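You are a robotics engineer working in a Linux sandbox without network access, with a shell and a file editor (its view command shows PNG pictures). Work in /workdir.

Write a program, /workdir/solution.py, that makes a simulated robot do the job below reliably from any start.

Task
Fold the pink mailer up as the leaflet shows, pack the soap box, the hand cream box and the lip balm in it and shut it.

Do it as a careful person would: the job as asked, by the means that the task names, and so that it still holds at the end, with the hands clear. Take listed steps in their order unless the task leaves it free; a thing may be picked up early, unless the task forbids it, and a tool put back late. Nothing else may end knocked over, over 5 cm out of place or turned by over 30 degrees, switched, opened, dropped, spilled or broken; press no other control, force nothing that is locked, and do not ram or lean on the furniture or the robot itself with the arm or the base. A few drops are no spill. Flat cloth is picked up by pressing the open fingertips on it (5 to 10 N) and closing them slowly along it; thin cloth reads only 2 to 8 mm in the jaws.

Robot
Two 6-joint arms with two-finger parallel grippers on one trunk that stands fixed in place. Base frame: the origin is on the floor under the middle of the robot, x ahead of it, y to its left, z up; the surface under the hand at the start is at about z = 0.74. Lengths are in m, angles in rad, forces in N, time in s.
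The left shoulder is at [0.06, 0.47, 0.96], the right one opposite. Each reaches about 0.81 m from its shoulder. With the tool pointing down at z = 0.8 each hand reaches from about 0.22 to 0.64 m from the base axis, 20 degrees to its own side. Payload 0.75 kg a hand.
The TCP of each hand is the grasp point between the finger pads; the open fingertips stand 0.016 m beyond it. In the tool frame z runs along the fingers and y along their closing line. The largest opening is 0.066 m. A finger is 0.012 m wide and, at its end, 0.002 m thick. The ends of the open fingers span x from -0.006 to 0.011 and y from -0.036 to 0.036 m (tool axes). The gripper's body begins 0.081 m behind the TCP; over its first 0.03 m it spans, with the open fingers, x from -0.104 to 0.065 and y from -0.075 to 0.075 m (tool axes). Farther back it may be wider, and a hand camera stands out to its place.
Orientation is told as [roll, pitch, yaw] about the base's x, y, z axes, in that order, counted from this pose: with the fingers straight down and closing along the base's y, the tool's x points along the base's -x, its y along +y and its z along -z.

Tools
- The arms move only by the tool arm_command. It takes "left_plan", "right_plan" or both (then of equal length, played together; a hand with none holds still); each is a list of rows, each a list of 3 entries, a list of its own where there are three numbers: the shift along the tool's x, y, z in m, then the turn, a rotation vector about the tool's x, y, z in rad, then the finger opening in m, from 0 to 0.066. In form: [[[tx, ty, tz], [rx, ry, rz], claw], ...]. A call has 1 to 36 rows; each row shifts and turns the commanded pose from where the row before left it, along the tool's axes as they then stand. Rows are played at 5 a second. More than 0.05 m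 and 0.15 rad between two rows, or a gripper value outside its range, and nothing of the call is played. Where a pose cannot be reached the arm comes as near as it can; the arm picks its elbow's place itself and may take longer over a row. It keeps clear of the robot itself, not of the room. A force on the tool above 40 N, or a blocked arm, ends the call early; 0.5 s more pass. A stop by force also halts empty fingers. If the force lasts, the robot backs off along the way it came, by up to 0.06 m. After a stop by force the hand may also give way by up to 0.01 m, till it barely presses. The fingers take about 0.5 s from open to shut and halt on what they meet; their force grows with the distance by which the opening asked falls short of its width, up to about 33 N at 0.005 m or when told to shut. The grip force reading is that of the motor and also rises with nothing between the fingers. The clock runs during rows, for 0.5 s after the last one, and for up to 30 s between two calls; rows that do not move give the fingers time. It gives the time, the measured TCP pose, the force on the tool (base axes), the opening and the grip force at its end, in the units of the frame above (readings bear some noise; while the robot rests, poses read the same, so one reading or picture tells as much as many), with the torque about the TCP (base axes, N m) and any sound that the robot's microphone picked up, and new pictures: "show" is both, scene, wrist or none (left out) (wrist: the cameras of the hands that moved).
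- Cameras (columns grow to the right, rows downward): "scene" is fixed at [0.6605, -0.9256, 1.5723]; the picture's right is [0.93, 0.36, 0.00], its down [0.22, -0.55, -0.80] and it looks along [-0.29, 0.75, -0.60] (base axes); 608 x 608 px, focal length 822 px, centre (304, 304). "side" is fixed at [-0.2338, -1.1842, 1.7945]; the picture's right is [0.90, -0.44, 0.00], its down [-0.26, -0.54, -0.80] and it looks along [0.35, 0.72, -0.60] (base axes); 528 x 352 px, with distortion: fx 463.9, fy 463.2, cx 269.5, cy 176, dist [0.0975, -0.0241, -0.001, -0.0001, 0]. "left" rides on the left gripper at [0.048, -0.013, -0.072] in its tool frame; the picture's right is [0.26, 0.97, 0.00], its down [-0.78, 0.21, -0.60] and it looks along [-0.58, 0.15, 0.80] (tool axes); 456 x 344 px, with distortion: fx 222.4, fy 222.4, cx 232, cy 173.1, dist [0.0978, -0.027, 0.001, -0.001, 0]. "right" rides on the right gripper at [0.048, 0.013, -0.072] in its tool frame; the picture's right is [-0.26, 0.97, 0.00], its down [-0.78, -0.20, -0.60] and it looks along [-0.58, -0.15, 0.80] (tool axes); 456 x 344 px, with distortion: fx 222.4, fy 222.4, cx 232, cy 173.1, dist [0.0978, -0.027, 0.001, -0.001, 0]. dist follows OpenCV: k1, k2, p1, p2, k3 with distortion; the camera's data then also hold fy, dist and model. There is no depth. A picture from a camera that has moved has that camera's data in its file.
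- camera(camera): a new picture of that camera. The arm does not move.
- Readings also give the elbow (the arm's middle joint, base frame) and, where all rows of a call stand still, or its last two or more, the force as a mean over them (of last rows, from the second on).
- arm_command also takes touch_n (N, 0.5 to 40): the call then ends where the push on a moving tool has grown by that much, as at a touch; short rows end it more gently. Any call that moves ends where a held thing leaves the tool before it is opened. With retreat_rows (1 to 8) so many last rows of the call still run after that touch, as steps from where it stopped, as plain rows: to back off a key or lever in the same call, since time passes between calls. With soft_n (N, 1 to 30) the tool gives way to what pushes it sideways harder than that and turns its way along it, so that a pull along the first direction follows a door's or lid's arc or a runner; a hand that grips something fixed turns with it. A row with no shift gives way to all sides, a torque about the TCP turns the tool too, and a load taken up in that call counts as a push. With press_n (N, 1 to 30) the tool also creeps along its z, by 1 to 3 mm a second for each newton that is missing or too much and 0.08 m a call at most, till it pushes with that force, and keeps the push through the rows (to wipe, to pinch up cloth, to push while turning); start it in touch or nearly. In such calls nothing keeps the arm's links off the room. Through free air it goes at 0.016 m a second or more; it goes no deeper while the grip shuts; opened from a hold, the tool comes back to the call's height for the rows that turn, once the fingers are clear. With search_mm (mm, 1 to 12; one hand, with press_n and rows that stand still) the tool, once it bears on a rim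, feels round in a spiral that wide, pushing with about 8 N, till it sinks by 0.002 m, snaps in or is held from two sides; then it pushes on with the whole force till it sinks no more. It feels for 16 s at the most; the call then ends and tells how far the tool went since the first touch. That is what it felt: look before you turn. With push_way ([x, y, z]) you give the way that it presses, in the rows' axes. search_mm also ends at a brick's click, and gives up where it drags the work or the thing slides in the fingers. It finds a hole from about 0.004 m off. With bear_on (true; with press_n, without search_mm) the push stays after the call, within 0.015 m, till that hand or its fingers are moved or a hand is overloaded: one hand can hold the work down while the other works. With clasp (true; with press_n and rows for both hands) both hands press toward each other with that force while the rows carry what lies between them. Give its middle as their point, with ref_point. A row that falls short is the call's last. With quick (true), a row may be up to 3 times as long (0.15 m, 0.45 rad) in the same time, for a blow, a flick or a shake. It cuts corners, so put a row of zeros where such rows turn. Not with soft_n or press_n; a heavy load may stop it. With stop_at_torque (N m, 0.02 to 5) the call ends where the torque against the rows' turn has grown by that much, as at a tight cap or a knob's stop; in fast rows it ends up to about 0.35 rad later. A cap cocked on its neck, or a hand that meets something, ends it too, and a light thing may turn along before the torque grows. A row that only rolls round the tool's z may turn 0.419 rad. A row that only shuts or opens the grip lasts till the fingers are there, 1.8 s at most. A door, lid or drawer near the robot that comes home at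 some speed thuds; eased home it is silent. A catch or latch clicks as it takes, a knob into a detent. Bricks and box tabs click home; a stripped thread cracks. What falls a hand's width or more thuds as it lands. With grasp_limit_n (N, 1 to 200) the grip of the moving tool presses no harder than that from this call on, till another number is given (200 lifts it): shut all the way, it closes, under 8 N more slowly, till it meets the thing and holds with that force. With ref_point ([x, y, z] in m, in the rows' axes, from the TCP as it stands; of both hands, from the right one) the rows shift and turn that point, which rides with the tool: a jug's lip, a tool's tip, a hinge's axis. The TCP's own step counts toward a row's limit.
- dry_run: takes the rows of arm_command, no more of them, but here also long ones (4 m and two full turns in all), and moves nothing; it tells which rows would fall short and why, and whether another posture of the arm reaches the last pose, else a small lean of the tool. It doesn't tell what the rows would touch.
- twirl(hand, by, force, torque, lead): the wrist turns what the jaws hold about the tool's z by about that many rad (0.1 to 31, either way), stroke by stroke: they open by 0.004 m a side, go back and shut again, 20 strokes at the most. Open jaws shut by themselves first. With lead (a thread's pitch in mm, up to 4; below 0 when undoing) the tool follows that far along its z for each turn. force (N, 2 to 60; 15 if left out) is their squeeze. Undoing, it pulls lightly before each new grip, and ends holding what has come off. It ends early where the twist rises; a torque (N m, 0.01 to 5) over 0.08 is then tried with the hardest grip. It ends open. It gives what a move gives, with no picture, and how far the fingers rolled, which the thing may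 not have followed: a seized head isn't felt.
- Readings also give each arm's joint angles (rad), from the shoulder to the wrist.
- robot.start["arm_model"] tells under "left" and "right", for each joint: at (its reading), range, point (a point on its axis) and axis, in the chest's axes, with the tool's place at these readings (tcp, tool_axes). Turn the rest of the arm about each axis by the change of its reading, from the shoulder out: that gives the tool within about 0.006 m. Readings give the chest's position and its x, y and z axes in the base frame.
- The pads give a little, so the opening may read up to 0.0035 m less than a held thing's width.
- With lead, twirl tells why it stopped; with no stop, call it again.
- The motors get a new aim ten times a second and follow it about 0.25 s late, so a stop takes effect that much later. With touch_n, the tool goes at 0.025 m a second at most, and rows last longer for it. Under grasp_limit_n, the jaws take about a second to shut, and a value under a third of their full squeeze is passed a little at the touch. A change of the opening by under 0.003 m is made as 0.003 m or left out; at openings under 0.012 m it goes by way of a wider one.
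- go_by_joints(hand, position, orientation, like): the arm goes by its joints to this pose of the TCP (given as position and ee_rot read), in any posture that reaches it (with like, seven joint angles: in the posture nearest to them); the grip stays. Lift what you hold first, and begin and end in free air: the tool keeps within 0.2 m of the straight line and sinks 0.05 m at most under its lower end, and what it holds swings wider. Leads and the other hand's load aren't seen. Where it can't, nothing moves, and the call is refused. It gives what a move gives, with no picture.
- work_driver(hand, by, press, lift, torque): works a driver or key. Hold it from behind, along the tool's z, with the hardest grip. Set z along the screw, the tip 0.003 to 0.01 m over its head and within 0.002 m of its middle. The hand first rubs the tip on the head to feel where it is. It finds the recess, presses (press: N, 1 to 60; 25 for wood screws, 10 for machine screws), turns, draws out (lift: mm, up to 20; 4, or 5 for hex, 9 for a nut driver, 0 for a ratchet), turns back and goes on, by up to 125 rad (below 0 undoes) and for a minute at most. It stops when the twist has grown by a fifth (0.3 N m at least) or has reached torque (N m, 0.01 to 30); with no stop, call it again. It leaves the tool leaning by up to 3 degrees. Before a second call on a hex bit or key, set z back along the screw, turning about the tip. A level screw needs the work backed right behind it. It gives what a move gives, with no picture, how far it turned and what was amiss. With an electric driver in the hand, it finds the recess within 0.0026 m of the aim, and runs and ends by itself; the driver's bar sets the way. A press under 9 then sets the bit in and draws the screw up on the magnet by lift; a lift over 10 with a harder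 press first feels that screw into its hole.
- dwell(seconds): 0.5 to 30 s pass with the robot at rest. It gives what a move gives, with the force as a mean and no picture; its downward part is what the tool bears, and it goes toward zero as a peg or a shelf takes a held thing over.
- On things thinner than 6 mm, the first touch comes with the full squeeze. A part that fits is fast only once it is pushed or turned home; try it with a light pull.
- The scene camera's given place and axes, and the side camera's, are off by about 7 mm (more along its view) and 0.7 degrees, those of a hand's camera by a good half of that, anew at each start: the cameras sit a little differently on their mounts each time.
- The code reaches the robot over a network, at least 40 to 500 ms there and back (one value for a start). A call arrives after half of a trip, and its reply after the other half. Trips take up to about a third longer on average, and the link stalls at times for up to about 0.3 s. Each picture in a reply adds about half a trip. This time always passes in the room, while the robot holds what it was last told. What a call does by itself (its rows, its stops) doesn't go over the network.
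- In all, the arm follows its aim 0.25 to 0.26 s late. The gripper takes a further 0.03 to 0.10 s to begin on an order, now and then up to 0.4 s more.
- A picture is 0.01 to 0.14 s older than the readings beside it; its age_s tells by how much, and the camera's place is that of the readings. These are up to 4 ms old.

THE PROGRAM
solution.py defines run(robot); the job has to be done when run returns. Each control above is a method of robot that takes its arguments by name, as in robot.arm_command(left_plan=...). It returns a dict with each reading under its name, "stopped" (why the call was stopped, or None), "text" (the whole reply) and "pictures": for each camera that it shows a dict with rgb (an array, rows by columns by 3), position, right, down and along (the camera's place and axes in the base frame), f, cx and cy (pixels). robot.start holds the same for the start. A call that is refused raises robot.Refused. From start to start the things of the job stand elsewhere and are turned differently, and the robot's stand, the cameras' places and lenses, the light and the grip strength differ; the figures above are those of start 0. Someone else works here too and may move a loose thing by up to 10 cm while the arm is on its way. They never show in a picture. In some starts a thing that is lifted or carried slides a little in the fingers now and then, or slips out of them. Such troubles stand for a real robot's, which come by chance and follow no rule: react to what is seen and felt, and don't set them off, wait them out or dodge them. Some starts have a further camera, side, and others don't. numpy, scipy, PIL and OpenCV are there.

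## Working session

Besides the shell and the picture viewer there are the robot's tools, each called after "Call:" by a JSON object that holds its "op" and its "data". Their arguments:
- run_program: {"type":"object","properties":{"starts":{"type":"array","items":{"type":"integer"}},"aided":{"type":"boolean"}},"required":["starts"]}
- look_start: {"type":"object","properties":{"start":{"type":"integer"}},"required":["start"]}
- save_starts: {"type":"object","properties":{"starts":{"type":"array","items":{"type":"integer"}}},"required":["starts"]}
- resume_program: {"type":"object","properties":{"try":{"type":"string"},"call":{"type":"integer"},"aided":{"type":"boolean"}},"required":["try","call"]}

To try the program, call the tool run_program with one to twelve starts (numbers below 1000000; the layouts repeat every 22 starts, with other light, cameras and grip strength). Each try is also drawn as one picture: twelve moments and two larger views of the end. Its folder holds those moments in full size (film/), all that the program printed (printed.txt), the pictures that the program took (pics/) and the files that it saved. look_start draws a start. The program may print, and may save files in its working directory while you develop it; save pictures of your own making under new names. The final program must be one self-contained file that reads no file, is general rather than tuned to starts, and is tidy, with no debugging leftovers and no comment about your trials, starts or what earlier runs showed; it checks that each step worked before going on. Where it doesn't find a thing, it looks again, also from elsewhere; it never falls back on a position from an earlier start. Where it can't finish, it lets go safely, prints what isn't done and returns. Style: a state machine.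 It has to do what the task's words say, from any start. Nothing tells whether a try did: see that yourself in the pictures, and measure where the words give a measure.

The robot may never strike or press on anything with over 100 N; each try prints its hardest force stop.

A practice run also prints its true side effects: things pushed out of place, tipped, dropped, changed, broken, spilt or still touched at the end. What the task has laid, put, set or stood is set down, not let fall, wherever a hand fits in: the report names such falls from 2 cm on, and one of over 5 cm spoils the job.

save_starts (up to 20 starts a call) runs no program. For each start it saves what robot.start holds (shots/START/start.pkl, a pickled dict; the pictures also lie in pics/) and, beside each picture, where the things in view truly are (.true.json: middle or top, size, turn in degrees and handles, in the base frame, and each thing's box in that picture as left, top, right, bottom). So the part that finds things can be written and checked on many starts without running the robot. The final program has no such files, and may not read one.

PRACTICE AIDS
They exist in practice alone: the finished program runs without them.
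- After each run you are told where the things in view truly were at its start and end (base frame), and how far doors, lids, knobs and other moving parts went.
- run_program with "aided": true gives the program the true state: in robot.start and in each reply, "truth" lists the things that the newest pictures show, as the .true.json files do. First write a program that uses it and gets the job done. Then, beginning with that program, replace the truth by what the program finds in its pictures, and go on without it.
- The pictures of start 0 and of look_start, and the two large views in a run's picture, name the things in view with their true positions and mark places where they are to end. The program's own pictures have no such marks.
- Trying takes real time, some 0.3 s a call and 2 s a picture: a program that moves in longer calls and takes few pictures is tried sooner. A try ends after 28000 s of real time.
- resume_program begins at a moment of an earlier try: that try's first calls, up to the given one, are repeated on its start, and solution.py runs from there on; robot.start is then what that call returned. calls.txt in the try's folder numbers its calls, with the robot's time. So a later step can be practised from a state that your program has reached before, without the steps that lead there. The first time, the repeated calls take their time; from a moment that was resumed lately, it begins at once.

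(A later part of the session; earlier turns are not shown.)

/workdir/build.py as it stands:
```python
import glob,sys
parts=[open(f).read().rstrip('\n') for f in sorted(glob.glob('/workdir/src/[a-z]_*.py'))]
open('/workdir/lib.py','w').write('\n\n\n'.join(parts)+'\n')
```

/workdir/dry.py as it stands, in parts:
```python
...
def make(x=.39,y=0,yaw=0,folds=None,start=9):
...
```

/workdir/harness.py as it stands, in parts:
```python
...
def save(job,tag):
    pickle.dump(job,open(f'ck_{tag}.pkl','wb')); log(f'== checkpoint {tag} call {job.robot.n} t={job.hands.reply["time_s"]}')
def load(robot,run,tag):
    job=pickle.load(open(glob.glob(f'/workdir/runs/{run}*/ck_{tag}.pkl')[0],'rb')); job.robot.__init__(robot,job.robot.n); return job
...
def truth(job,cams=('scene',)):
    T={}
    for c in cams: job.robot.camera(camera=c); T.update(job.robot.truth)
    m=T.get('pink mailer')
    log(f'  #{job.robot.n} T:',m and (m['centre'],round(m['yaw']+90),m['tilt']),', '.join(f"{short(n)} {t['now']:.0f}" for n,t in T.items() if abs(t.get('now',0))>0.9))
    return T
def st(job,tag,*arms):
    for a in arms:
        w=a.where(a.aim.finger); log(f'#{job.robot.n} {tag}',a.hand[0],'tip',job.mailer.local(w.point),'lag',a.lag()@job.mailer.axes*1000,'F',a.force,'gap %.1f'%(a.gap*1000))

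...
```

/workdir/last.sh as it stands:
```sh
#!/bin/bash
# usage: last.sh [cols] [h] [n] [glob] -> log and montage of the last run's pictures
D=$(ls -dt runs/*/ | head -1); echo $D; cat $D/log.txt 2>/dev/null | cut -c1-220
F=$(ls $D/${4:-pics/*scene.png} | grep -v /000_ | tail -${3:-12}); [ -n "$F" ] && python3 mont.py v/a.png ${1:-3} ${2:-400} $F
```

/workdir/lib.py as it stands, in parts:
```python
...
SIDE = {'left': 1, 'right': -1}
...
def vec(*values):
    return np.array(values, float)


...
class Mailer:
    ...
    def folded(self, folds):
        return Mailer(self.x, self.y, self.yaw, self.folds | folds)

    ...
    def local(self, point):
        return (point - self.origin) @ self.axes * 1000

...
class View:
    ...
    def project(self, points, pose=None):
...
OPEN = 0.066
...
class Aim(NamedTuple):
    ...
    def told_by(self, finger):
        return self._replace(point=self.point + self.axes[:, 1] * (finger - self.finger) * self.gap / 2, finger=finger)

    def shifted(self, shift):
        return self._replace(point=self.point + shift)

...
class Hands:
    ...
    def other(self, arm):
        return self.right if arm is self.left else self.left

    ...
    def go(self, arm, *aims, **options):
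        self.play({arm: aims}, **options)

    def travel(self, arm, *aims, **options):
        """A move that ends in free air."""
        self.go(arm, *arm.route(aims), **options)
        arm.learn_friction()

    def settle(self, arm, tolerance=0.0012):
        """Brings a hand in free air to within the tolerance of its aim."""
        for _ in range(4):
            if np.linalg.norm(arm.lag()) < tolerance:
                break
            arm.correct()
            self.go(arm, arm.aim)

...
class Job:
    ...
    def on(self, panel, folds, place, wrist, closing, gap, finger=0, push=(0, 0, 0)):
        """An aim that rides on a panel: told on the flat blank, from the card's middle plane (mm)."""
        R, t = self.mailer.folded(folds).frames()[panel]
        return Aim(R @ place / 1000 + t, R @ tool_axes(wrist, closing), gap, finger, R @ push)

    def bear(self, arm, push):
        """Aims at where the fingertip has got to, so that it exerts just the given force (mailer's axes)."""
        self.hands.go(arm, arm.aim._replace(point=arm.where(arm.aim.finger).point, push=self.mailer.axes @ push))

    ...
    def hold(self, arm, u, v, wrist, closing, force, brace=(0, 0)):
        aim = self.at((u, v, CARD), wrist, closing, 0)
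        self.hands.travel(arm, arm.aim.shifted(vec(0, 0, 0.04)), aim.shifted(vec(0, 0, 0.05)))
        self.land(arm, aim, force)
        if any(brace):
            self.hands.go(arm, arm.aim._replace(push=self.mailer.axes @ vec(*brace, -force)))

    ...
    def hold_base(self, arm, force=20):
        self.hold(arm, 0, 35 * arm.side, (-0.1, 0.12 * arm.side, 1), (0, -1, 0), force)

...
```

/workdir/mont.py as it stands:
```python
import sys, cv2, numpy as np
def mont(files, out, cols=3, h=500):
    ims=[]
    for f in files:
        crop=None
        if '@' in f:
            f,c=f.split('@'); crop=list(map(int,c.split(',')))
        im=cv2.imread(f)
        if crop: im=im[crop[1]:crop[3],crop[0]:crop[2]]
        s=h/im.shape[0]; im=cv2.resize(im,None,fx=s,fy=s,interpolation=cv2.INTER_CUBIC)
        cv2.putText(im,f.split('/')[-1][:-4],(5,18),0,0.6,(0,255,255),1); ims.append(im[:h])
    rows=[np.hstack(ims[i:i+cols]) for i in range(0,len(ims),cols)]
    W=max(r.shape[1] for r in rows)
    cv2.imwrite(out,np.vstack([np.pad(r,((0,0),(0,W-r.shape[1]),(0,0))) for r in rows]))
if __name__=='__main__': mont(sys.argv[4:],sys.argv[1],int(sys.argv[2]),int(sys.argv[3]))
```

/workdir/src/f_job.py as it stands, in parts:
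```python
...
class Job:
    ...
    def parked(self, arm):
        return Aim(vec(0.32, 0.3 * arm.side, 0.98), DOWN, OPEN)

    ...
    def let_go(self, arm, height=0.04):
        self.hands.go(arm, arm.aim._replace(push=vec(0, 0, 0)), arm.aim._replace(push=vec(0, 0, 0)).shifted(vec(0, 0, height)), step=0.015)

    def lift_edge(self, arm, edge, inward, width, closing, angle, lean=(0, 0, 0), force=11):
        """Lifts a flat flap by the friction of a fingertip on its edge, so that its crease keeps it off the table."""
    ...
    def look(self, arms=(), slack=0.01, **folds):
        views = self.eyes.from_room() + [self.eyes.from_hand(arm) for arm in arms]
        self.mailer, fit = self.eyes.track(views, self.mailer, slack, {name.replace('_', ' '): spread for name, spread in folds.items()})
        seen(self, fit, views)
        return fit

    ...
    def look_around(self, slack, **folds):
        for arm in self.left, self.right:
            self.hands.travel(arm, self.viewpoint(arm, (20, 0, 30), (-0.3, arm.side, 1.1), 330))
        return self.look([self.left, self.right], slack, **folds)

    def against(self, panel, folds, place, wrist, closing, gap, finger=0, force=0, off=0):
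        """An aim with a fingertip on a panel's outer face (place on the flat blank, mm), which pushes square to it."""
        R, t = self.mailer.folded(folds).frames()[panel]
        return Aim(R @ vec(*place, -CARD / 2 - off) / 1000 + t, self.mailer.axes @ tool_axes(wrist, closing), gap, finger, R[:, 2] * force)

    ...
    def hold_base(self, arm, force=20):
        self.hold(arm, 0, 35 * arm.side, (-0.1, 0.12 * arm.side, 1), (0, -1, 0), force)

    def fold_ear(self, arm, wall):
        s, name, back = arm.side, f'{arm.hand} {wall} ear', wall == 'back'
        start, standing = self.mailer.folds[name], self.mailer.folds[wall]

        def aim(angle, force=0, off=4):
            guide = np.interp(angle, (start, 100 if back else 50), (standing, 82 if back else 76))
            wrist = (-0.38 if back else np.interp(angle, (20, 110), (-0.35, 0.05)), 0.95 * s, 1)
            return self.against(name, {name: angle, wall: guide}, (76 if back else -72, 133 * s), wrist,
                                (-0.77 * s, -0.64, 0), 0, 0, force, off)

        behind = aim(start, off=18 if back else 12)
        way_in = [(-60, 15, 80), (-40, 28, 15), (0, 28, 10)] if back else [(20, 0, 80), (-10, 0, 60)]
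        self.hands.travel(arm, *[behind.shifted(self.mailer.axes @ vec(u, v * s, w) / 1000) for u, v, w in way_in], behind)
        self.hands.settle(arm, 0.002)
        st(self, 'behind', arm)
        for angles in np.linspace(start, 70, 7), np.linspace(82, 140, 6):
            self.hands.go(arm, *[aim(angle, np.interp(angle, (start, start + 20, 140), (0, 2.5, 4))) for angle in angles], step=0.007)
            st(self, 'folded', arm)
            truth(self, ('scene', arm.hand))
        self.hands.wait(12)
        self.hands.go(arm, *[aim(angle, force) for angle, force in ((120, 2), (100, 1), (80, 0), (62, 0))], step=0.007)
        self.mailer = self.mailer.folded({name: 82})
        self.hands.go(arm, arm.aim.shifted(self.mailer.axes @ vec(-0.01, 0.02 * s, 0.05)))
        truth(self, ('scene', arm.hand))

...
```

```bash
cd /workdir && ./last.sh 4 380 12
```

```text
runs/035_start9/
  #152 SEEN 0.390 0.003 -0 share 0.82 n 1439 err -4 -2 -0| front 92/? back 76/? lid -4/? L.front ear -13/-13 L.wing 10/10 R.front ear -12/-13
#163 behind l tip [ 81.  131.5  16. ] lag [-0.7  1.5 -0.3] F [ 2.8  0.6 -0.1] gap 0.0
#164 folded l tip [ 22.  108.9  24.9] lag [4.3 4.2 1.6] F [ 1.   1.2 -1.5] gap 0.0
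  #166 T: ([0.394, 0.005, 0.741], 0, 0) L.back ear 78, L.top 1, front 88, back 92, L.front ear -13, L.lid wing 10, R.front ear -13, R.back ear -1
#167 folded l tip [36.  67.5 28.4] lag [-4.9  2.  -3.5] F [-2.   1.5  1.7] gap 0.0
  #169 T: ([0.394, 0.005, 0.741], 0, 0) L.back ear 139, front 88, back 70, L.top 1, R.front ear -13, L.front ear -13, L.lid wing 10, R.back ear -1
  #174 T: ([0.394, 0.005, 0.741], 0, 0) front 88, L.back ear 83, L.top 1, back 70, L.front ear -13, R.front ear -13, L.lid wing 10, R.back ear -1
#177 behind l tip [-77.5 129.5  16.7] lag [-0.1 -0.4  0.9] F [ 0.8 -0.4 -1.1] gap 0.0
#178 folded l tip [-27.5 108.8  27.6] lag [ 0.1  4.2 -2.7] F [-1.9  2.7  1.8] gap 0.0
  #180 T: ([0.394, 0.005, 0.741], 0, 0) L.front ear 75, L.top 1, front 91, L.back ear 83, back 70, R.front ear -13, R.back ear -1
#181 folded l tip [-37.3  62.5  24. ] lag [ 4.7  6.8 -0.5] F [-1.1  2.3  2.4] gap 0.0
  #183 T: ([0.394, 0.005, 0.741], 0, 0) L.front ear 156, front 79, back 70, L.back ear 83, R.front ear -13, L.top 1, R.back ear -1
  #188 T: ([0.394, 0.005, 0.741], 0, 0) front 78, L.front ear 93, back 70, L.top 1, R.front ear -13, R.back ear -1, L.back ear 83
  #197 SEEN 0.390 0.003 -0 share 0.84 n 1384 err -4 -2 -0| front 81/? back 71/? lid -4/? L.front ear 100/93 L.back ear 90/83 L.wing 10/10 R.front ear -12/-13
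== checkpoint ears1 call 197 t=337.3
#206 behind r tip [  79.8 -132.8   12.3] lag [ 1.4 -0.2  1.1] F [ 1.1 -0.5 -0.4] gap 0.0
#207 folded r tip [  26.  -110.4   27.5] lag [ 1.1 -2.8 -0.2] F [ 3.2 -0.6 -2.8] gap 0.0
  #209 T: ([0.394, 0.005, 0.741], 0, 0) R.back ear 68, L.front ear 93, front 78, L.back ear 83, back 90, R.front ear -13, R.lid wing 1
#210 folded r tip [ 35.9 -68.3  28.5] lag [-4.9 -1.1 -3.5] F [-2.3 -2.2  1.4] gap 0.0
  #212 T: ([0.394, 0.005, 0.741], 0, 0) R.back ear 136, L.front ear 93, front 78, L.back ear 83, back 69, R.front ear -13, R.lid wing 1, L.top 1
  #217 T: ([0.394, 0.005, 0.741], 0, 0) L.front ear 93, front 78, R.back ear 81, L.back ear 83, back 69, R.lid wing 1, R.front ear -13
#219 behind r tip [ -78.8 -129.7   12.6] lag [-1.1  0.4  0.9] F [-0.7 -0.4  0.6] gap 0.0
#220 folded r tip [ -27.8 -110.2   27.3] lag [ 0.4 -2.9 -2.4] F [-2.2 -2.4  0.3] gap 0.0
  #222 T: ([0.394, 0.005, 0.741], 0, 0) R.front ear 69, L.front ear 93, front 91, L.back ear 83, R.back ear 81, back 69, L.top 1
#223 folded r tip [-37.8 -65.4  23.3] lag [ 5.1 -4.1  0.2] F [-0.5 -1.6  1.4] gap 0.0
  #225 T: ([0.394, 0.005, 0.741], 0, 0) R.front ear 148, L.front ear 93, front 82, L.back ear 83, R.back ear 81, back 69, L.top 1
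  #230 T: ([0.394, 0.005, 0.741], 0, 0) L.front ear 93, front 81, R.front ear 88, L.back ear 83, back 69, R.back ear 81, L.top 1
  #239 SEEN 0.390 0.002 -0 share 0.90 n 1462 err -4 -3 -0| front 84/? back 70/? lid -4/? L.front ear 100/93 L.back ear 90/83 L.wing 10/10 R.front ear 108/88 R.back ear 89/81
== checkpoint ears2 call 239 t=429.8
```

```bash
cd /workdir && cat >> src/f_job.py <<'EOF'

    def lift_flap(self, arm):
        s, holder = arm.side, self.hands.other(arm)
        self.hold_base(holder, 22)
        self.lift_edge(arm, (0, 228.5 * s), (0, -s), 130, (0, 1, 0), 45)
        self.look([arm], 0.003, **{f'{arm.hand}_outer': (0, 45)})

    def wall_aim(self, arm, outer, roll, force=0, gap=None):
        s, hand = arm.side, arm.hand
        folds = {f'{hand} outer': outer, f'{hand} top': roll / 2, f'{hand} inner': roll / 2}
        stage = outer + roll
        wrist = (np.interp(stage, (120, 200), (0.05, -0.5)), s * np.interp(stage, (20, 70, 110, 150, 250), (0.55, 0.42, 0.3, 0.1, 0)), 1)
        edge = roll < 15
        aim = self.against(f'{hand} inner', folds, (0, s * (229 if edge else 214)), wrist, (0, 1, 0), 0, -s, force, np.interp(roll, (0, 90), (2, 0)))
        if gap is None:
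            gap = np.clip((106 - s * self.mailer.local(aim.point)[1]) / 1000, 0, OPEN) if roll > 50 else 0
        return aim._replace(gap=gap, point=aim.point + aim.axes @ vec(0, 0.005 * s, 0.014) * edge)

    def roll_wall(self, arm):
        s, holder, hand = arm.side, self.hands.other(arm), arm.hand
        start = self.mailer.folds[f'{hand} outer']
        under = self.wall_aim(arm, start, 0)
        outside = under.shifted(self.mailer.axes @ vec(0, 0.012 * s, -0.003))
        self.hands.travel(arm, outside.shifted(vec(0, 0, 0.04)), outside)
        self.hands.settle(arm, 0.002)

        def sweep(*steps):
            self.hands.go(arm, *[self.wall_aim(arm, *step) for step in steps], step=0.008)
            st(self, f'wall {steps[-1]}', arm)
            truth(self, ('scene', arm.hand))

        sweep(*[(angle, 0, 2) for angle in np.linspace(start, 90, 7)])
        sweep(*[(90, roll, 4) for roll in (15, 30, 45, 60)])
        sweep(*[(90, roll, 5) for roll in (75, 90, 105)])
        self.let_go(holder, 0.02)
        self.hands.travel(holder, holder.aim.shifted(self.mailer.axes @ vec(-0.01, -0.03 * s, 0.08)), self.parked(holder))
        sweep(*[(90, roll, 5) for roll in (120, 135, 150)])
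        sweep((90, 162, 3, 0.024), (90, 174, 1, 0.014))
        self.hands.go(arm, self.wall_aim(arm, 90, 180, 0, 0.009).told_by(0)._replace(gap=0), rest=4)
        st(self, 'clamped', arm)
        truth(self, ('scene', arm.hand))
        self.hands.go(arm, arm.aim._replace(gap=0.035), rest=2)
        self.mailer = self.mailer.folded({f'{hand} outer': 90, f'{hand} top': 90, f'{hand} inner': 90, f'{hand} front ear': 90, f'{hand} back ear': 90, 'front': 87, 'back': 85})
        self.hands.go(arm, arm.aim.shifted(-0.08 * arm.aim.axes[:, 2]))
        self.look_around(0.01, front=(75, 95), back=(70, 95), **{f'{hand}_outer': (80, 100)})
EOF
python3 build.py; cat > t9.py <<'EOF'
import dry,clear,lib; from lib import *
F={'back':72,'lid':-3,'left wing':10,'front':81}|{f'{h} {w} ear':86 for h in SIDE for w in('front','back')}
j=dry.make(y=.005,folds=F)
j.look_around(0)
for a in j.left,j.right:
    j.lift_flap(a); j.mailer=j.mailer.folded({a.hand+' outer':18}); j.roll_wall(a)
EOF
python3 t9.py
```

```text
sweep:1015 l  [40. 26. 92. 21. 53. 29.]  f-|L.inner -1
sweep:1015 l  [50. 31. 87. -4. 52. 52.]  f-|L.inner 3
sweep:1015 l  [ 57.  33.  95. -31.  39.  79.]  f-tip|L.inner -1, f-|hand 2, rail|hand 10
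let_go:775 r  [  54.   46.   75.   -1.   51. -126.]  rail|hand 1
roll_wall:1023 r  [ 33.  -7. 110.   0.  77.  33.]  rail|hand 4
sweep:1015 l  [ 58.  36.  97. -37.  38.  86.]  f-tip|L.inner -1, f-|L.inner 5
sweep:1015 l  [ 58.  37.  98. -39.  37.  87.]  f+|L.front ear -1, f+|L.outer -1, f+|L.top 1, f-|L.inner 1
roll_wall:1026 l  [ 57.  37.  98. -39.  37.  87.]  f+|L.top -1, f-|L.top -1, f-tip|L.inner -1, f+tip|L.outer -1, f+|L.front ear -1
roll_wall:1029 l  [ 57.  37.  98. -39.  37.  87.]  f+|L.front ear 3
roll_wall:1011 r  [ 22.  29. 116.  50.  37. -18.]  rail|caddy -13, wrist|caddy -1
sweep:1015 r  [41. 27. 90. 21. 53. 30.]  f+|R.inner -1, rail|caddy -1, wrist|caddy 6
sweep:1015 r  [51. 33. 84. -4. 53. 53.]  brk|tuck -0, f+|R.inner 3
sweep:1015 r  [ 58.  34.  93. -30.  41.  78.]  f+tip|R.inner -1, f+|hand 2, brk|tuck 4, rail|hand 10
let_go:775 l  [  53.   44.   78.   -1.   49. -127.]  rail|hand 1
roll_wall:1023 l  [ 33.  -7. 110.   0.  77.  33.]  rail|hand 4
sweep:1015 r  [ 58.  37.  94. -37.  39.  85.]  f+tip|R.inner -1, f+|R.inner 5
sweep:1015 r  [ 58.  38.  95. -38.  38.  86.]  f-|R.front ear -1, f-|R.outer -1, f-|R.top 1, f+|R.inner 1, f-|R.back ear 6
roll_wall:1026 r  [ 58.  38.  96. -38.  38.  87.]  f-|R.front ear -1, f+|R.top -1, f-|R.top -1, f+tip|R.inner -1, f-tip|R.outer -1
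roll_wall:1029 r  [ 58.  38.  96. -38.  38.  87.]  f-|R.front ear 3
```

```bash
cd /workdir && python3 - <<'EOF'
p='src/f_job.py'; s=open(p).read()
s=s.replace("self.hold(arm, 0, 35 * arm.side, (-0.1, 0.12 * arm.side, 1)","self.hold(arm, 0, 47 * arm.side, (-0.1, 0.12 * arm.side, 1)")
s=s.replace("for roll in (75, 90, 105)])","for roll in (75, 90)])").replace("for roll in (120, 135, 150)])","for roll in (105, 120, 135, 150)])")
s=s.replace("(120, 200), (0.05, -0.5))","(110, 180), (0.05, -0.5))").replace("(0.55, 0.42, 0.3, 0.1, 0)","(0.5, 0.42, 0.3, 0.08, 0)")
open(p,'w').write(s)
EOF
python3 build.py; python3 t9.py | grep hand
cat > solution.py <<'EOF'
import sys; sys.path.insert(0,'/workdir')
from lib import *
from harness import *
def run(robot):
    j=load(robot,'035','ears2')
    j.lift_flap(j.left); save(j,'flap1'); j.roll_wall(j.left); save(j,'wall1')
EOF
```

```text
sweep:1015 l  [ 58.  31.  96. -33.  40.  80.]  f-tip|L.inner -1, f-|hand 13
let_go:775 r  [  53.   44.   78.   -1.   49. -127.]  rail|hand 5
roll_wall:1023 r  [ 33.  -7. 110.   0.  77.  33.]  rail|hand 4
sweep:1015 r  [ 58.  33.  93. -32.  42.  80.]  f+tip|R.inner -1, f+|hand 13
let_go:775 l  [  52.   42.   81.   -0.   48. -128.]  rail|hand 5
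roll_wall:1023 l  [ 33.  -7. 110.   0.  77.  33.]  rail|hand 4
```

```bash
cd /workdir && python3 - <<'EOF'
p='src/f_job.py'; s=open(p).read()
s=s.replace("""        self.let_go(holder, 0.02)
        self.hands.travel(holder, holder.aim.shifted(self.mailer.axes @ vec(-0.01, -0.03 * s, 0.08)), self.parked(holder))
""","""        self.leave_base(holder)
""")
s=s.replace("""    def fold_ear(self""","""    def leave_base(self, arm):
        free = arm.aim._replace(push=vec(0, 0, 0))
        self.hands.go(arm, free, *[free.shifted(self.mailer.axes @ vec(u, v * arm.side, w) / 1000)
                                   for u, v, w in ((-2, 14, 12), (-8, 34, 70), (-15, 80, 100))], step=0.015)

    def fold_ear(self""")
open(p,'w').write(s)
EOF
python3 build.py; python3 t9.py | grep 'hand\|leave'
```

```text
sweep:1020 l  [ 58.  31.  96. -33.  40.  80.]  f-tip|L.inner -1, f-|hand 13
leave_base:956 r  [  48.   24.   97.    0.   50. -133.]  f+|R.front ear 4, rail|hand 11
sweep:1020 r  [ 58.  33.  93. -32.  42.  80.]  f+tip|R.inner -1, f+|hand 13
leave_base:956 l  [  47.   23.   99.    1.   49. -134.]  f-|L.top 0, f-|L.inner 0, f-|L.front ear 4, f-|L.outer 5, rail|hand 11
```

Call:
{"op": "resume_program", "data": {"try": "035_start9", "call": 239, "aided": true}}

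```text
start 9: the program ran to its end; ended at 499 s after 50 calls; force stops 0; side effects: none; picture: runs/036_start9/film.png
truly, at the start (base frame, m): pink mailer middle [0.342, 0.004, 0.741], turned -90.0 degrees; soap box middle [0.456, -0.199, 0.748], turned -177.0 degrees; pink mailer inside top [0.346, 0.005, 0.743], turned -90.0 degrees; hand cream box middle [0.344, -0.295, 0.748], turned 63.0 degrees; lip balm middle [0.6, 0.242, 0.748], turned 17.0 degrees; caddy handle middle [0.375, -0.405, 0.812], turned -180.0 degrees; pink mailer left outer wall middle [0.342, 0.134, 0.741], turned to -0.0 degrees (shut 90.0, open 0.0); pink mailer left wall top middle [0.341, 0.169, 0.741], turned to 0.0 degrees (shut 90.0, open 0.0); pink mailer left front ear middle [0.255, 0.124, 0.741], turned to -0.0 degrees (shut 90.0, open 0.0); pink mailer left inner wall middle [0.341, 0.204, 0.741], turned to 0.0 degrees (shut 90.0, open 0.0); pink mailer left back ear middle [0.428, 0.125, 0.741], turned to 0.0 degrees (shut 90.0, open 0.0); pink mailer right inner wall middle [0.344, -0.195, 0.741], turned to 0.0 degrees (shut 90.0, open 0.0); pink mailer right wall top middle [0.343, -0.16, 0.741], turned to 0.0 degrees (shut 90.0, open 0.0); pink mailer front wall middle [0.255, 0.004, 0.741], turned to 0.0 degrees (shut 90.0, open 0.0); pink mailer right back ear middle [0.43, -0.115, 0.741], turned to 0.0 degrees (shut 90.0, open 0.0); pink mailer back wall middle [0.431, 0.005, 0.741], turned to -0.0 degrees (shut 90.0, open 0.0)
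truly, at the end (base frame, m): pink mailer middle [0.364, 0.006, 0.741], turned -88.0 degrees; soap box middle [0.479, -0.202, 0.748], turned 177.0 degrees; pink mailer inside top [0.368, 0.006, 0.743], turned -88.0 degrees; hand cream box middle [0.344, -0.295, 0.748], turned 63.0 degrees; lip balm middle [0.6, 0.242, 0.748], turned 17.0 degrees; pink mailer left inner wall middle [0.361, 0.119, 0.815], turned to 63.5 degrees (shut 90.0, open 0.0); pink mailer left lid wing middle [0.46, 0.119, 0.852], turned to 10.0 degrees (shut 90.0, open 0.0); pink mailer left wall top middle [0.36, 0.144, 0.794], turned to 29.7 degrees (shut 90.0, open 0.0); pink mailer right lid wing middle [0.469, -0.101, 0.851], turned to 1.1 degrees (shut 90.0, open 0.0); pink mailer left back ear middle [0.405, 0.106, 0.779], turned to 82.9 degrees (shut 90.0, open 0.0); pink mailer left outer wall middle [0.361, 0.124, 0.766], turned to 51.6 degrees (shut 90.0, open 0.0); pink mailer left front ear middle [0.325, 0.099, 0.775], turned to 92.8 degrees (shut 90.0, open 0.0); pink mailer right back ear middle [0.411, -0.091, 0.779], turned to 80.9 degrees (shut 90.0, open 0.0); pink mailer right front ear middle [0.33, -0.09, 0.775], turned to 88.0 degrees (shut 90.0, open 0.0); pink mailer right wall top middle [0.369, -0.158, 0.742], turned to 1.1 degrees (shut 90.0, open 0.0); pink mailer right inner wall middle [0.37, -0.193, 0.744], turned to 1.2 degrees (shut 90.0, open 0.0)
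truly, parts that move: pink mailer left outer wall turns from 90 (shut) to 0 (open) degrees: -0 at the start, -0 to 91.7 on the way, 51.6 at the end; pink mailer left wall top turns from 90 (shut) to 0 (open) degrees: 0 at the start, -0.1 to 57.6 on the way, 29.7 at the end; pink mailer left front ear turns from 90 (shut) to 0 (open) degrees: -0 at the start, -13.3 to 155.7 on the way, 92.8 at the end; pink mailer left inner wall turns from 90 (shut) to 0 (open) degrees: 0 at the start, 0 to 109.5 on the way, 63.5 at the end; pink mailer left back ear turns from 90 (shut) to 0 (open) degrees: 0 at the start, -1 to 139.2 on the way, 82.9 at the end; pink mailer right inner wall turns from 90 (shut) to 0 (open) degrees: 0 at the start, 0 to 1.2 on the way, 1.2 at the end; pink mailer right wall top turns from 90 (shut) to 0 (open) degrees: 0 at the start, 0 to 1.8 on the way, 1.1 at the end; pink mailer front wall turns from 90 (shut) to 0 (open) degrees: 0 at the start, 0 to 91.2 on the way, 80.9 at the end
```

```bash
cd /workdir && ./last.sh 4 380 12
```

```text
runs/036_start9/
#251 landed l tip [ -2.6 237.2   1.2] lag [-0.2 -0.2 -0.5] F [2.3 0.5 4.2] gap 65.9
#252 at edge l tip [  0.3 226.1   1.3] lag [-1.   0.1 -0.5] F [-2.3 12.5  0.9] gap 65.9
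#253 lifted l tip [ -9.7 172.7  98. ] lag [10.1 14.8 -0.3] F [ 1.3  0.4 -1.6] gap 65.9
  #254 T: ([0.394, 0.004, 0.741], 0, 0) L.inner 8, R.front ear 88, R.back ear 81, L.top 9, front 81, back 69, L.outer 44, L.front ear 93, L.back ear 83, L.lid wing 10
  #258 SEEN 0.390 0.002 -0 share 0.93 n 1046 err -4 -2 -0| front 84/81 back 70/69 lid -4/? L.front ear 100/93 L.back ear 90/? L.outer 15/15 L.wing 10/10 R.front ear 108/88 R.back ear 89/81
== checkpoint flap1 call 258 t=458.8
#263 wall (np.float64(90.0), 0, 2) l tip [ -3.5 100.6 115.9] lag [2.6 1.2 1.5] F [-2.2  2.4 -0.1] gap 0.0
  #265 T: ([0.395, 0.004, 0.741], 0, 0) L.inner 7, R.front ear 88, L.top 8, R.back ear 81, front 81, back 69, L.outer 84, L.lid wing 10, L.back ear 87, L.front ear 93
#266 wall (90, 60, 4) l tip [-3.5 51.1 92. ] lag [3.3 5.  3.3] F [ 1.2 -2.1  0.2] gap 50.2
  #268 T: ([0.395, 0.004, 0.741], 0, 0) L.inner 13, L.top 49, R.front ear 88, R.back ear 81, L.outer 92, front 81, L.front ear 98, L.back ear 99, back 69, L.lid wing 10
#269 wall (90, 90, 5) l tip [-2.7 46.3 65.4] lag [2.6 1.3 5.3] F [-0.7 -0.5  3.5] gap 58.6
  #271 T: ([0.395, 0.004, 0.741], 0, 0) L.top 57, L.inner 39, L.outer 91, R.front ear 88, L.front ear 97, L.back ear 102, R.back ear 81, front 81, back 69
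#273 wall (90, 150, 5) l tip [ 5.2 66.1 37.5] lag [ -4.8   0.3 -10. ] F [-6.6  2.  18.4] gap 40.5
  #275 T: ([0.398, 0.012, 0.741], -2, 0) L.inner 104, L.top 31, L.outer 92, L.front ear 99, L.back ear 95, R.front ear 88, front 81, back 69, R.back ear 81
#276 wall (90, 174, 1, 0.014) l tip [ 7.7 65.6 37.4] lag [ -7.2   7.3 -17.3] F [ 0.4  1.5 13.1] gap 37.5
  #278 T: ([0.401, 0.007, 0.741], -2, 0) L.inner 109, L.top 29, L.outer 89, L.front ear 93, L.back ear 89, R.front ear 88, front 81, R.back ear 81, back 69
#279 clamped l tip [ 8.5 84.8 37.6] lag [ -8.    9.1 -18.7] F [ 0.   1.4 12.1] gap 37.3
  #281 T: ([0.401, 0.007, 0.741], -2, 0) L.inner 110, L.top 28, L.outer 89, L.front ear 93, L.back ear 89, R.front ear 88, front 81, R.back ear 81, back 70
  #289 SEEN 0.361 0.005 1 share 0.79 n 1229 err -3 -1 -1| front 83/? back 70/? lid -4/? L.front ear 90/93 L.back ear 90/83 L.outer 53/52 L.top 90/30 L.inner 90/64 L.wing 10/10 R.front ear 108/88 R.back ear 89/81
== checkpoint wall1 call 289 t=498.4
```

```bash
cd /workdir && D=runs/036_start9; ls $D/pics | grep png | tail -22 | tr '\n' ' '; python3 mont.py v/a.png 3 480 $(ls $D/pics/*left.png | tail -5 | head -4) $(ls $D/pics/*scene.png | tail -4 | head -2)
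```

```text
282_right.png 298_left.png 300_scene.png 301_side.png 302_left.png 308_scene.png 309_left.png 311_scene.png 312_left.png 314_scene.png 315_left.png 318_scene.png 319_left.png 321_scene.png 322_left.png 324_scene.png 325_left.png 330_scene.png 331_side.png 332_left.png 333_right.png 
```

View /workdir/v/a.png

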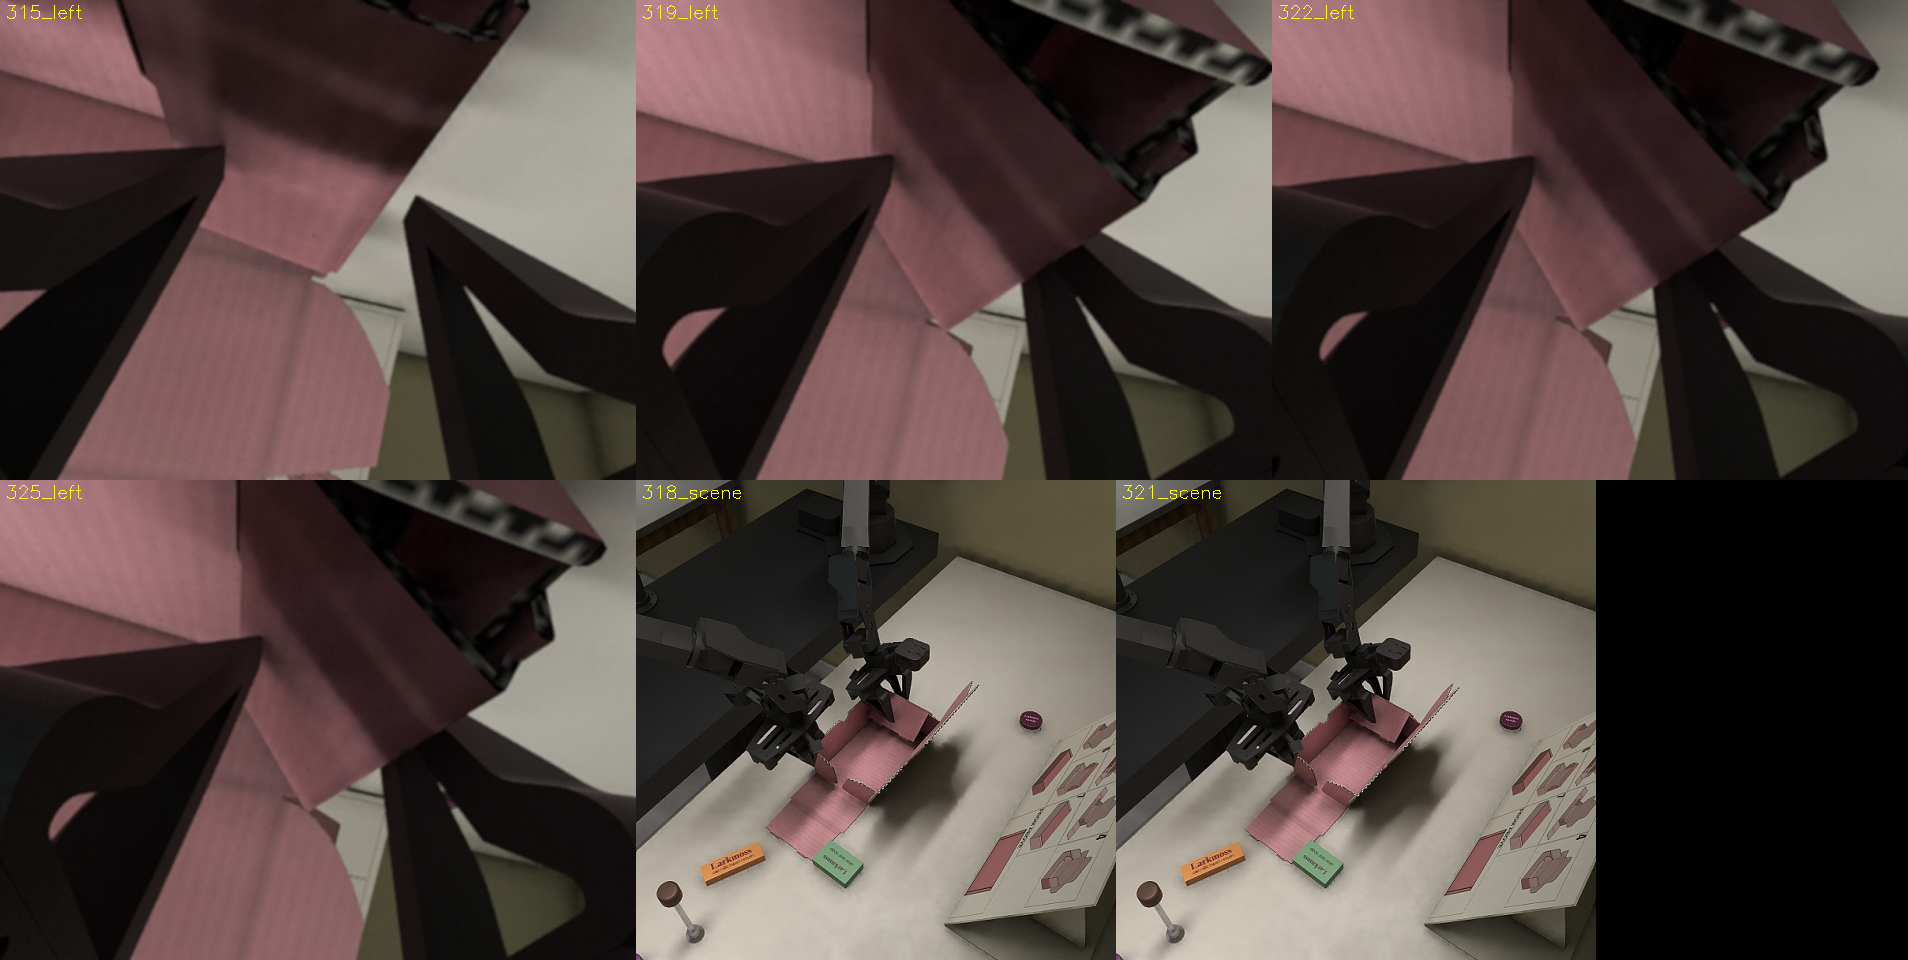

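```bash
cd /workdir
python3 - <<'EOF'
p='src/f_job.py'; s=open(p).read()
s=s.replace("""        sweep(*[(90, roll, 4) for roll in (15, 30, 45, 60)])
        sweep(*[(90, roll, 5) for roll in (75, 90)])
        self.leave_base(holder)
        sweep(*[(90, roll, 5) for roll in (105, 120, 135, 150)])
""","""        sweep(*[(89, roll, 4) for roll in (15, 30, 45, 60, 78)])
        self.leave_base(holder)
        self.right_back_wall(holder)
        sweep(*[(89, roll, 5) for roll in (90, 105, 120)])
        sweep(*[(89, roll, 5) for roll in (135, 150)])
""")
s=s.replace("""    def roll_wall(self""","""    def right_back_wall(self, arm):
        s, name, start = arm.side, f'{arm.hand} back ear', self.mailer.folds['back']

        def aim(angle, gap, push=(0, 0, 0)):
            return self.on(name, {'back': angle, name: 86}, (93, 130 * s, 0), (1, 0.62 * s, 0), (0, 0, -s), gap)._replace(push=self.mailer.axes @ push)

        around = aim(start, 0.036)
        self.hands.travel(arm, around.shifted(-0.06 * around.axes[:, 2]))
        self.hands.settle(arm, 0.002)
        self.hands.go(arm, around, step=0.012)
        self.hands.go(arm, aim(start, 0), rest=3)
        st(self, 'ear pinched', arm)
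        self.hands.go(arm, *[aim(angle, 0, push) for angle, push in ((start + 4, (-2, 0, -6)), (90, (-2, 0, -10)))], step=0.003)
        self.mailer = self.mailer.folded({'back': 90})
        st(self, 'upright', arm)
        truth(self, ('scene', arm.hand))

    def roll_wall(self""")
s=s.replace("""        self.hands.go(arm, arm.aim._replace(gap=0.035), rest=2)
""","""        self.hands.go(holder, holder.aim._replace(push=vec(0, 0, 0)), holder.aim._replace(push=vec(0, 0, 0), gap=0.03), rest=2)
        self.hands.go(holder, holder.aim.shifted(-0.07 * holder.aim.axes[:, 2]))
        self.hands.go(arm, arm.aim._replace(gap=0.035), rest=2)
""")
s=s.replace("(110, 180), (0.05, -0.5))","(110, 165), (0.05, -0.55))")
s=s.replace("((-2, 14, 12), (-8, 34, 70), (-15, 80, 100))","((-2, 10, 12), (-8, 26, 70), (-15, 70, 100))")
open(p,'w').write(s)
EOF
python3 build.py; sed -i 's/for a in j.left,j.right/for a in j.left,/' t9.py; python3 t9.py
cat > solution.py <<'EOF'
import sys; sys.path.insert(0,'/workdir')
from lib import *
from harness import *
def run(robot):
    j=load(robot,'036','flap1')
    j.roll_wall(j.left); save(j,'wall1')
EOF
```

```text
sweep:1037 l  [40. 26. 92. 21. 53. 29.]  f-|L.inner -1
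sweep:1037 l  [ 58.  30.  97. -36.  40.  83.]  f-tip|L.inner -1, f-|L.inner 3
leave_base:956 r  [  49.   25.   95.    0.   51. -132.]  rail|hand 11
right_back_wall:1020 r  [ 49.  39.  84. -12.  48.  53.]  brk|tuck 6
right_back_wall:1021 r  [ 49.  39.  84. -12.  48.  53.]  f+tip|R.back ear -1, f-tip|R.back ear -1, f+|R.back ear -1, f-|R.back ear -1, brk|tuck 6
right_back_wall:1023 r  [ 57.  36.  98. -46.  35.  89.]  f+tip|R.back ear -1, f-tip|R.back ear -1, f+|R.back ear -1, f-|R.back ear -1, brk|tuck 6
sweep:1037 l  [ 59.  34.  97. -40.  38.  88.]  f-tip|L.inner -1, f+|L.outer 5
sweep:1037 l  [ 59.  36.  98. -42.  37.  90.]  f-tip|L.inner -1, f-|L.inner 4, f+|L.outer 5
sweep:1037 l  [ 58.  37.  99. -43.  37.  92.]  f+|L.front ear -1, f+|L.outer -1, f+|L.top 1, f-|L.inner 1, f+|L.back ear 3
roll_wall:1048 l  [ 58.  37.  99. -44.  36.  92.]  f+|L.front ear -1, f-tip|L.inner -1, f+tip|L.outer -1, f+|L.top -1, f-|L.top -1
roll_wall:1051 r  [ 57.  36.  98. -46.  35.  89.]  f+tip|R.back ear -1, f-tip|R.back ear -1, f+|R.back ear -1, f-|R.back ear -1, brk|tuck 6
roll_wall:1053 l  [ 58.  37.  99. -44.  36.  92.]  f+|L.front ear 3, f+|L.back ear 5
```

```bash
cd /workdir && sed -i 's/(1, 0.62 \* s, 0)/(1, 0.72 * s, 0)/' src/f_job.py && python3 build.py
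```

```text
(no output)
```

Call:
{"op": "resume_program", "data": {"try": "036_start9", "call": 258, "aided": true}}

```text
start 9: the program ran to its end; ended at 515 s after 38 calls; force stops 0; side effects: none; picture: runs/037_start9/film.png
truly, at the start (base frame, m): pink mailer middle [0.342, 0.004, 0.741], turned -90.0 degrees; soap box middle [0.456, -0.199, 0.748], turned -177.0 degrees; pink mailer inside top [0.346, 0.005, 0.743], turned -90.0 degrees; hand cream box middle [0.344, -0.295, 0.748], turned 63.0 degrees; lip balm middle [0.6, 0.242, 0.748], turned 17.0 degrees; caddy handle middle [0.375, -0.405, 0.812], turned -180.0 degrees; pink mailer left outer wall middle [0.342, 0.134, 0.741], turned to -0.0 degrees (shut 90.0, open 0.0); pink mailer left wall top middle [0.341, 0.169, 0.741], turned to 0.0 degrees (shut 90.0, open 0.0); pink mailer left front ear middle [0.255, 0.124, 0.741], turned to -0.0 degrees (shut 90.0, open 0.0); pink mailer left inner wall middle [0.341, 0.204, 0.741], turned to 0.0 degrees (shut 90.0, open 0.0); pink mailer left back ear middle [0.428, 0.125, 0.741], turned to 0.0 degrees (shut 90.0, open 0.0); pink mailer right inner wall middle [0.344, -0.195, 0.741], turned to 0.0 degrees (shut 90.0, open 0.0); pink mailer right wall top middle [0.343, -0.16, 0.741], turned to 0.0 degrees (shut 90.0, open 0.0); pink mailer front wall middle [0.255, 0.004, 0.741], turned to 0.0 degrees (shut 90.0, open 0.0); pink mailer right back ear middle [0.43, -0.115, 0.741], turned to 0.0 degrees (shut 90.0, open 0.0); pink mailer back wall middle [0.431, 0.005, 0.741], turned to -0.0 degrees (shut 90.0, open 0.0)
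truly, at the end (base frame, m): pink mailer middle [0.315, 0.025, 0.741], turned -94.0 degrees; soap box middle [0.479, -0.202, 0.748], turned 177.0 degrees; pink mailer inside top [0.319, 0.025, 0.743], turned -94.0 degrees; hand cream box middle [0.344, -0.295, 0.748], turned 63.0 degrees; lip balm middle [0.6, 0.242, 0.748], turned 17.0 degrees; pink mailer left lid wing middle [0.411, 0.128, 0.856], turned to 9.6 degrees (shut 90.0, open 0.0); pink mailer right lid wing middle [0.397, -0.092, 0.855], turned to 1.1 degrees (shut 90.0, open 0.0); pink mailer left inner wall middle [0.324, 0.135, 0.81], turned to 63.5 degrees (shut 90.0, open 0.0); pink mailer left wall top middle [0.326, 0.163, 0.794], turned to 41.2 degrees (shut 90.0, open 0.0); pink mailer tuck flap middle [0.433, 0.016, 0.932], turned to -0.3 degrees (shut 90.0, open 0.0); pink mailer left back ear middle [0.363, 0.119, 0.777], turned to 82.9 degrees (shut 90.0, open 0.0); pink mailer lid middle [0.406, 0.018, 0.854], turned to -4.6 degrees (shut 90.0, open 0.0); pink mailer left outer wall middle [0.325, 0.143, 0.766], turned to 50.4 degrees (shut 90.0, open 0.0); pink mailer right back ear middle [0.348, -0.077, 0.777], turned to 80.9 degrees (shut 90.0, open 0.0); pink mailer left front ear middle [0.287, 0.123, 0.775], turned to 88.6 degrees (shut 90.0, open 0.0); pink mailer right inner wall middle [0.3, -0.174, 0.743], turned to 0.9 degrees (shut 90.0, open 0.0)
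truly, parts that move: pink mailer left outer wall turns from 90 (shut) to 0 (open) degrees: -0 at the start, -0 to 90.6 on the way, 50.4 at the end; pink mailer left wall top turns from 90 (shut) to 0 (open) degrees: 0 at the start, -0.1 to 74.6 on the way, 41.2 at the end; pink mailer left front ear turns from 90 (shut) to 0 (open) degrees: -0 at the start, -0 to 93.4 on the way, 88.6 at the end; pink mailer left inner wall turns from 90 (shut) to 0 (open) degrees: 0 at the start, 0 to 110.8 on the way, 63.5 at the end; pink mailer left back ear turns from 90 (shut) to 0 (open) degrees: 0 at the start, 0 to 100.6 on the way, 82.9 at the end; pink mailer right inner wall turns from 90 (shut) to 0 (open) degrees: 0 at the start, 0 to 0.9 on the way, 0.9 at the end; pink mailer right wall top turns from 90 (shut) to 0 (open) degrees: 0 at the start, 0 to 1.1 on the way, 1.1 at the end; pink mailer front wall turns from 90 (shut) to 0 (open) degrees: 0 at the start, 0 to 82.4 on the way, 81.9 at the end
```

```bash
cd /workdir && ./last.sh 4 380 8
```

```text
runs/037_start9/
#262 wall (np.float64(90.0), 0, 2) l tip [ -3.7  99.3 116. ] lag [2.9 2.4 1.4] F [-2.4  2.1  0.1] gap 0.0
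  #264 T: ([0.395, 0.004, 0.741], 0, 0) L.inner 7, R.front ear 88, L.top 7, R.back ear 81, front 81, back 69, L.outer 84, L.lid wing 10, L.back ear 87, L.front ear 93
#265 wall (89, 78, 4) l tip [-3.4 47.1 79.4] lag [3.2 3.8 2.6] F [-1.2 -1.3  3.8] gap 55.1
  #267 T: ([0.395, 0.004, 0.741], 0, 0) L.inner 19, L.top 61, R.front ear 88, L.outer 90, L.front ear 93, R.back ear 81, L.back ear 101, front 81, back 69, L.lid wing 10
#271 ear pinched r tip [ 35.5 -96.6  47.8] lag [ 0.7 -0.9 -0.1] F [-2.4 -0.6  1. ] gap 1.9
#272 upright r tip [ 17.6 -96.3  35.2] lag [ 3.8 -1.2  2.7] F [1.  2.5 9.9] gap 2.2
  #274 T: ([0.395, 0.003, 0.741], -1, 0) L.inner 16, R.back ear 86, L.top 66, R.front ear 88, L.outer 90, L.front ear 93, L.back ear 90, R.lid wing 1, lid -5, back 92
#275 wall (89, 120, 5) l tip [-0.3 53.7 42.4] lag [ 0.3 -0.8  4.7] F [-1.9 -1.4  3.2] gap 53.2
  #277 T: ([0.395, 0.003, 0.741], -1, 0) L.top 75, L.inner 52, R.back ear 86, L.outer 89, L.front ear 93, R.front ear 88, R.lid wing 1, L.lid wing 10, front 81, back 91
#278 wall (89, 150, 5) l tip [ 3.3 72.9 23.9] lag [-3.2 -4.8  3.8] F [-0.7 -2.2  3.5] gap 38.1
  #280 T: ([0.395, 0.003, 0.741], -1, 0) L.outer 89, L.inner 87, L.top 73, R.back ear 86, L.front ear 90, R.front ear 88, R.lid wing 1, L.lid wing 10, back 91
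#281 wall (90, 174, 1, 0.014) l tip [ 3.3 84.  20.8] lag [-3.2  0.6 -1.3] F [ 0.9 -2.3  2.9] gap 15.1
  #283 T: ([0.395, 0.003, 0.741], -1, 0) L.inner 101, L.outer 89, R.back ear 86, L.top 72, L.front ear 90, R.front ear 88, R.lid wing 1, L.lid wing 10, front 82, back 91
#284 clamped l tip [ 2.7 93.8 20.6] lag [-2.6  0.5 -1.7] F [2.8 0.4 1.5] gap 8.4
  #286 T: ([0.395, 0.003, 0.741], -1, 0) L.inner 111, L.outer 90, R.back ear 86, L.top 69, L.front ear 90, R.front ear 88, R.lid wing 1, L.lid wing 10, back 91, front 82
  #296 SEEN 0.377 0.017 -11 share 0.09 n 122 err 62 -8 -7| front 87/? back 91/? lid -4/-5 L.front ear 90/89 L.back ear 90/83 L.outer 81/50 L.top 90/41 L.inner 90/64 L.wing 10/10 R.front ear 108/? R.back ear 89/81
== checkpoint wall1 call 296 t=513.7
```

```bash
cd /workdir && python3 - <<'EOF'
import pickle,glob,numpy as np,cv2,lib
from lib import *
ims=[]
for f in ['runs/035_start9/views_152.pkl','runs/036_start9/views_258.pkl']:
    views,m,T=pickle.load(open(f,'rb'))
    for v in views:
        if v.name=='left' or (v.name=='right' and '152' in f):
            s=1 if v.name=='left' else -1
            U,V=np.meshgrid(np.arange(-60,60,.2),np.arange(110,75,-.2))
            P=m.origin+np.stack([U,s*V,U*0+3],-1)/1000@m.axes.T
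            px=v.project(P).astype(np.float32); im=cv2.remap(v.rgb[:,:,::-1].copy(),px,None,cv2.INTER_CUBIC)
            for vv in (85,90,95,100): cv2.line(im,(290,int((110-vv)*5)),(310,int((110-vv)*5)),(0,255,0),1); cv2.putText(im,str(vv),(312,int((110-vv)*5)+4),0,.4,(0,255,0))
            ims.append(im)
D='runs/037_start9/pics/'; f=sorted(glob.glob(D+'*left.png'))[-2]
b=cv2.resize(cv2.imread(f),(696,525),interpolation=cv2.INTER_CUBIC); b=np.clip(b*1.8,0,255).astype(np.uint8)
cv2.imwrite('v/a.png',np.hstack([np.vstack(ims),b]))
EOF
```

```text
(no output)
```

View /workdir/v/a.png

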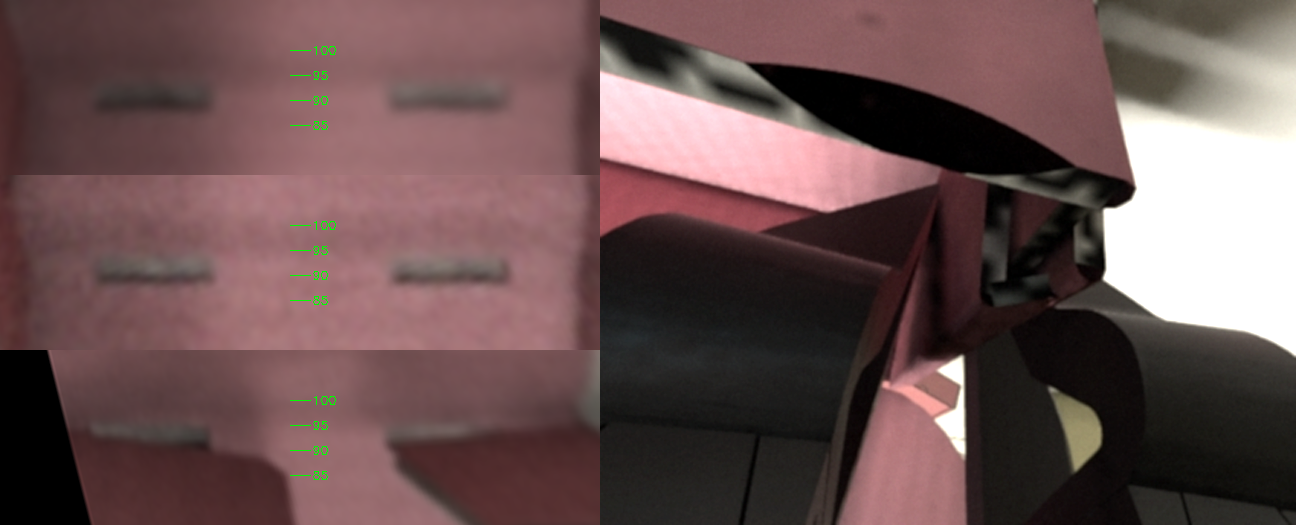

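```bash
cd /workdir && python3 - <<'EOF'
p='src/f_job.py'; s=open(p).read()
s=s.replace("""        sweep((90, 162, 3, 0.024), (90, 174, 1, 0.014))
        self.hands.go(arm, self.wall_aim(arm, 90, 180, 0, 0.009).told_by(0)._replace(gap=0), rest=4)
        st(self, 'clamped', arm)
        truth(self, ('scene', arm.hand))
""","""        sweep((90, 162, 3, 0.024), (90, 174, 1, 0.014))

    def lock_wall(self, arm):
        s, holder, hand = arm.side, self.hands.other(arm), arm.hand
        self.hands.go(arm, self.wall_aim(arm, 90, 180, 0, 0.009).told_by(0)._replace(gap=0), rest=6, grasp_limit_n=12)
        st(self, 'clamped', arm)
        truth(self, ('scene', arm.hand))
        for force in 8, 16, 24:
            self.bear(arm, (0, 0, -force))
            st(self, f'pushed {force}', arm)
            truth(self, ('scene', arm.hand))

    def leave_wall(self, arm):
        s, holder, hand = arm.side, self.hands.other(arm), arm.hand
        self.bear(arm, (0, 0, 0))
""")
open(p,'w').write(s)
EOF
python3 build.py
cat > solution.py <<'EOF'
import sys; sys.path.insert(0,'/workdir')
from lib import *
from harness import *
def run(robot):
    j=load(robot,'036','flap1')
    j.roll_wall(j.left); save(j,'rolled'); j.lock_wall(j.left); save(j,'locked')
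EOF
```

```text
(no output)
```

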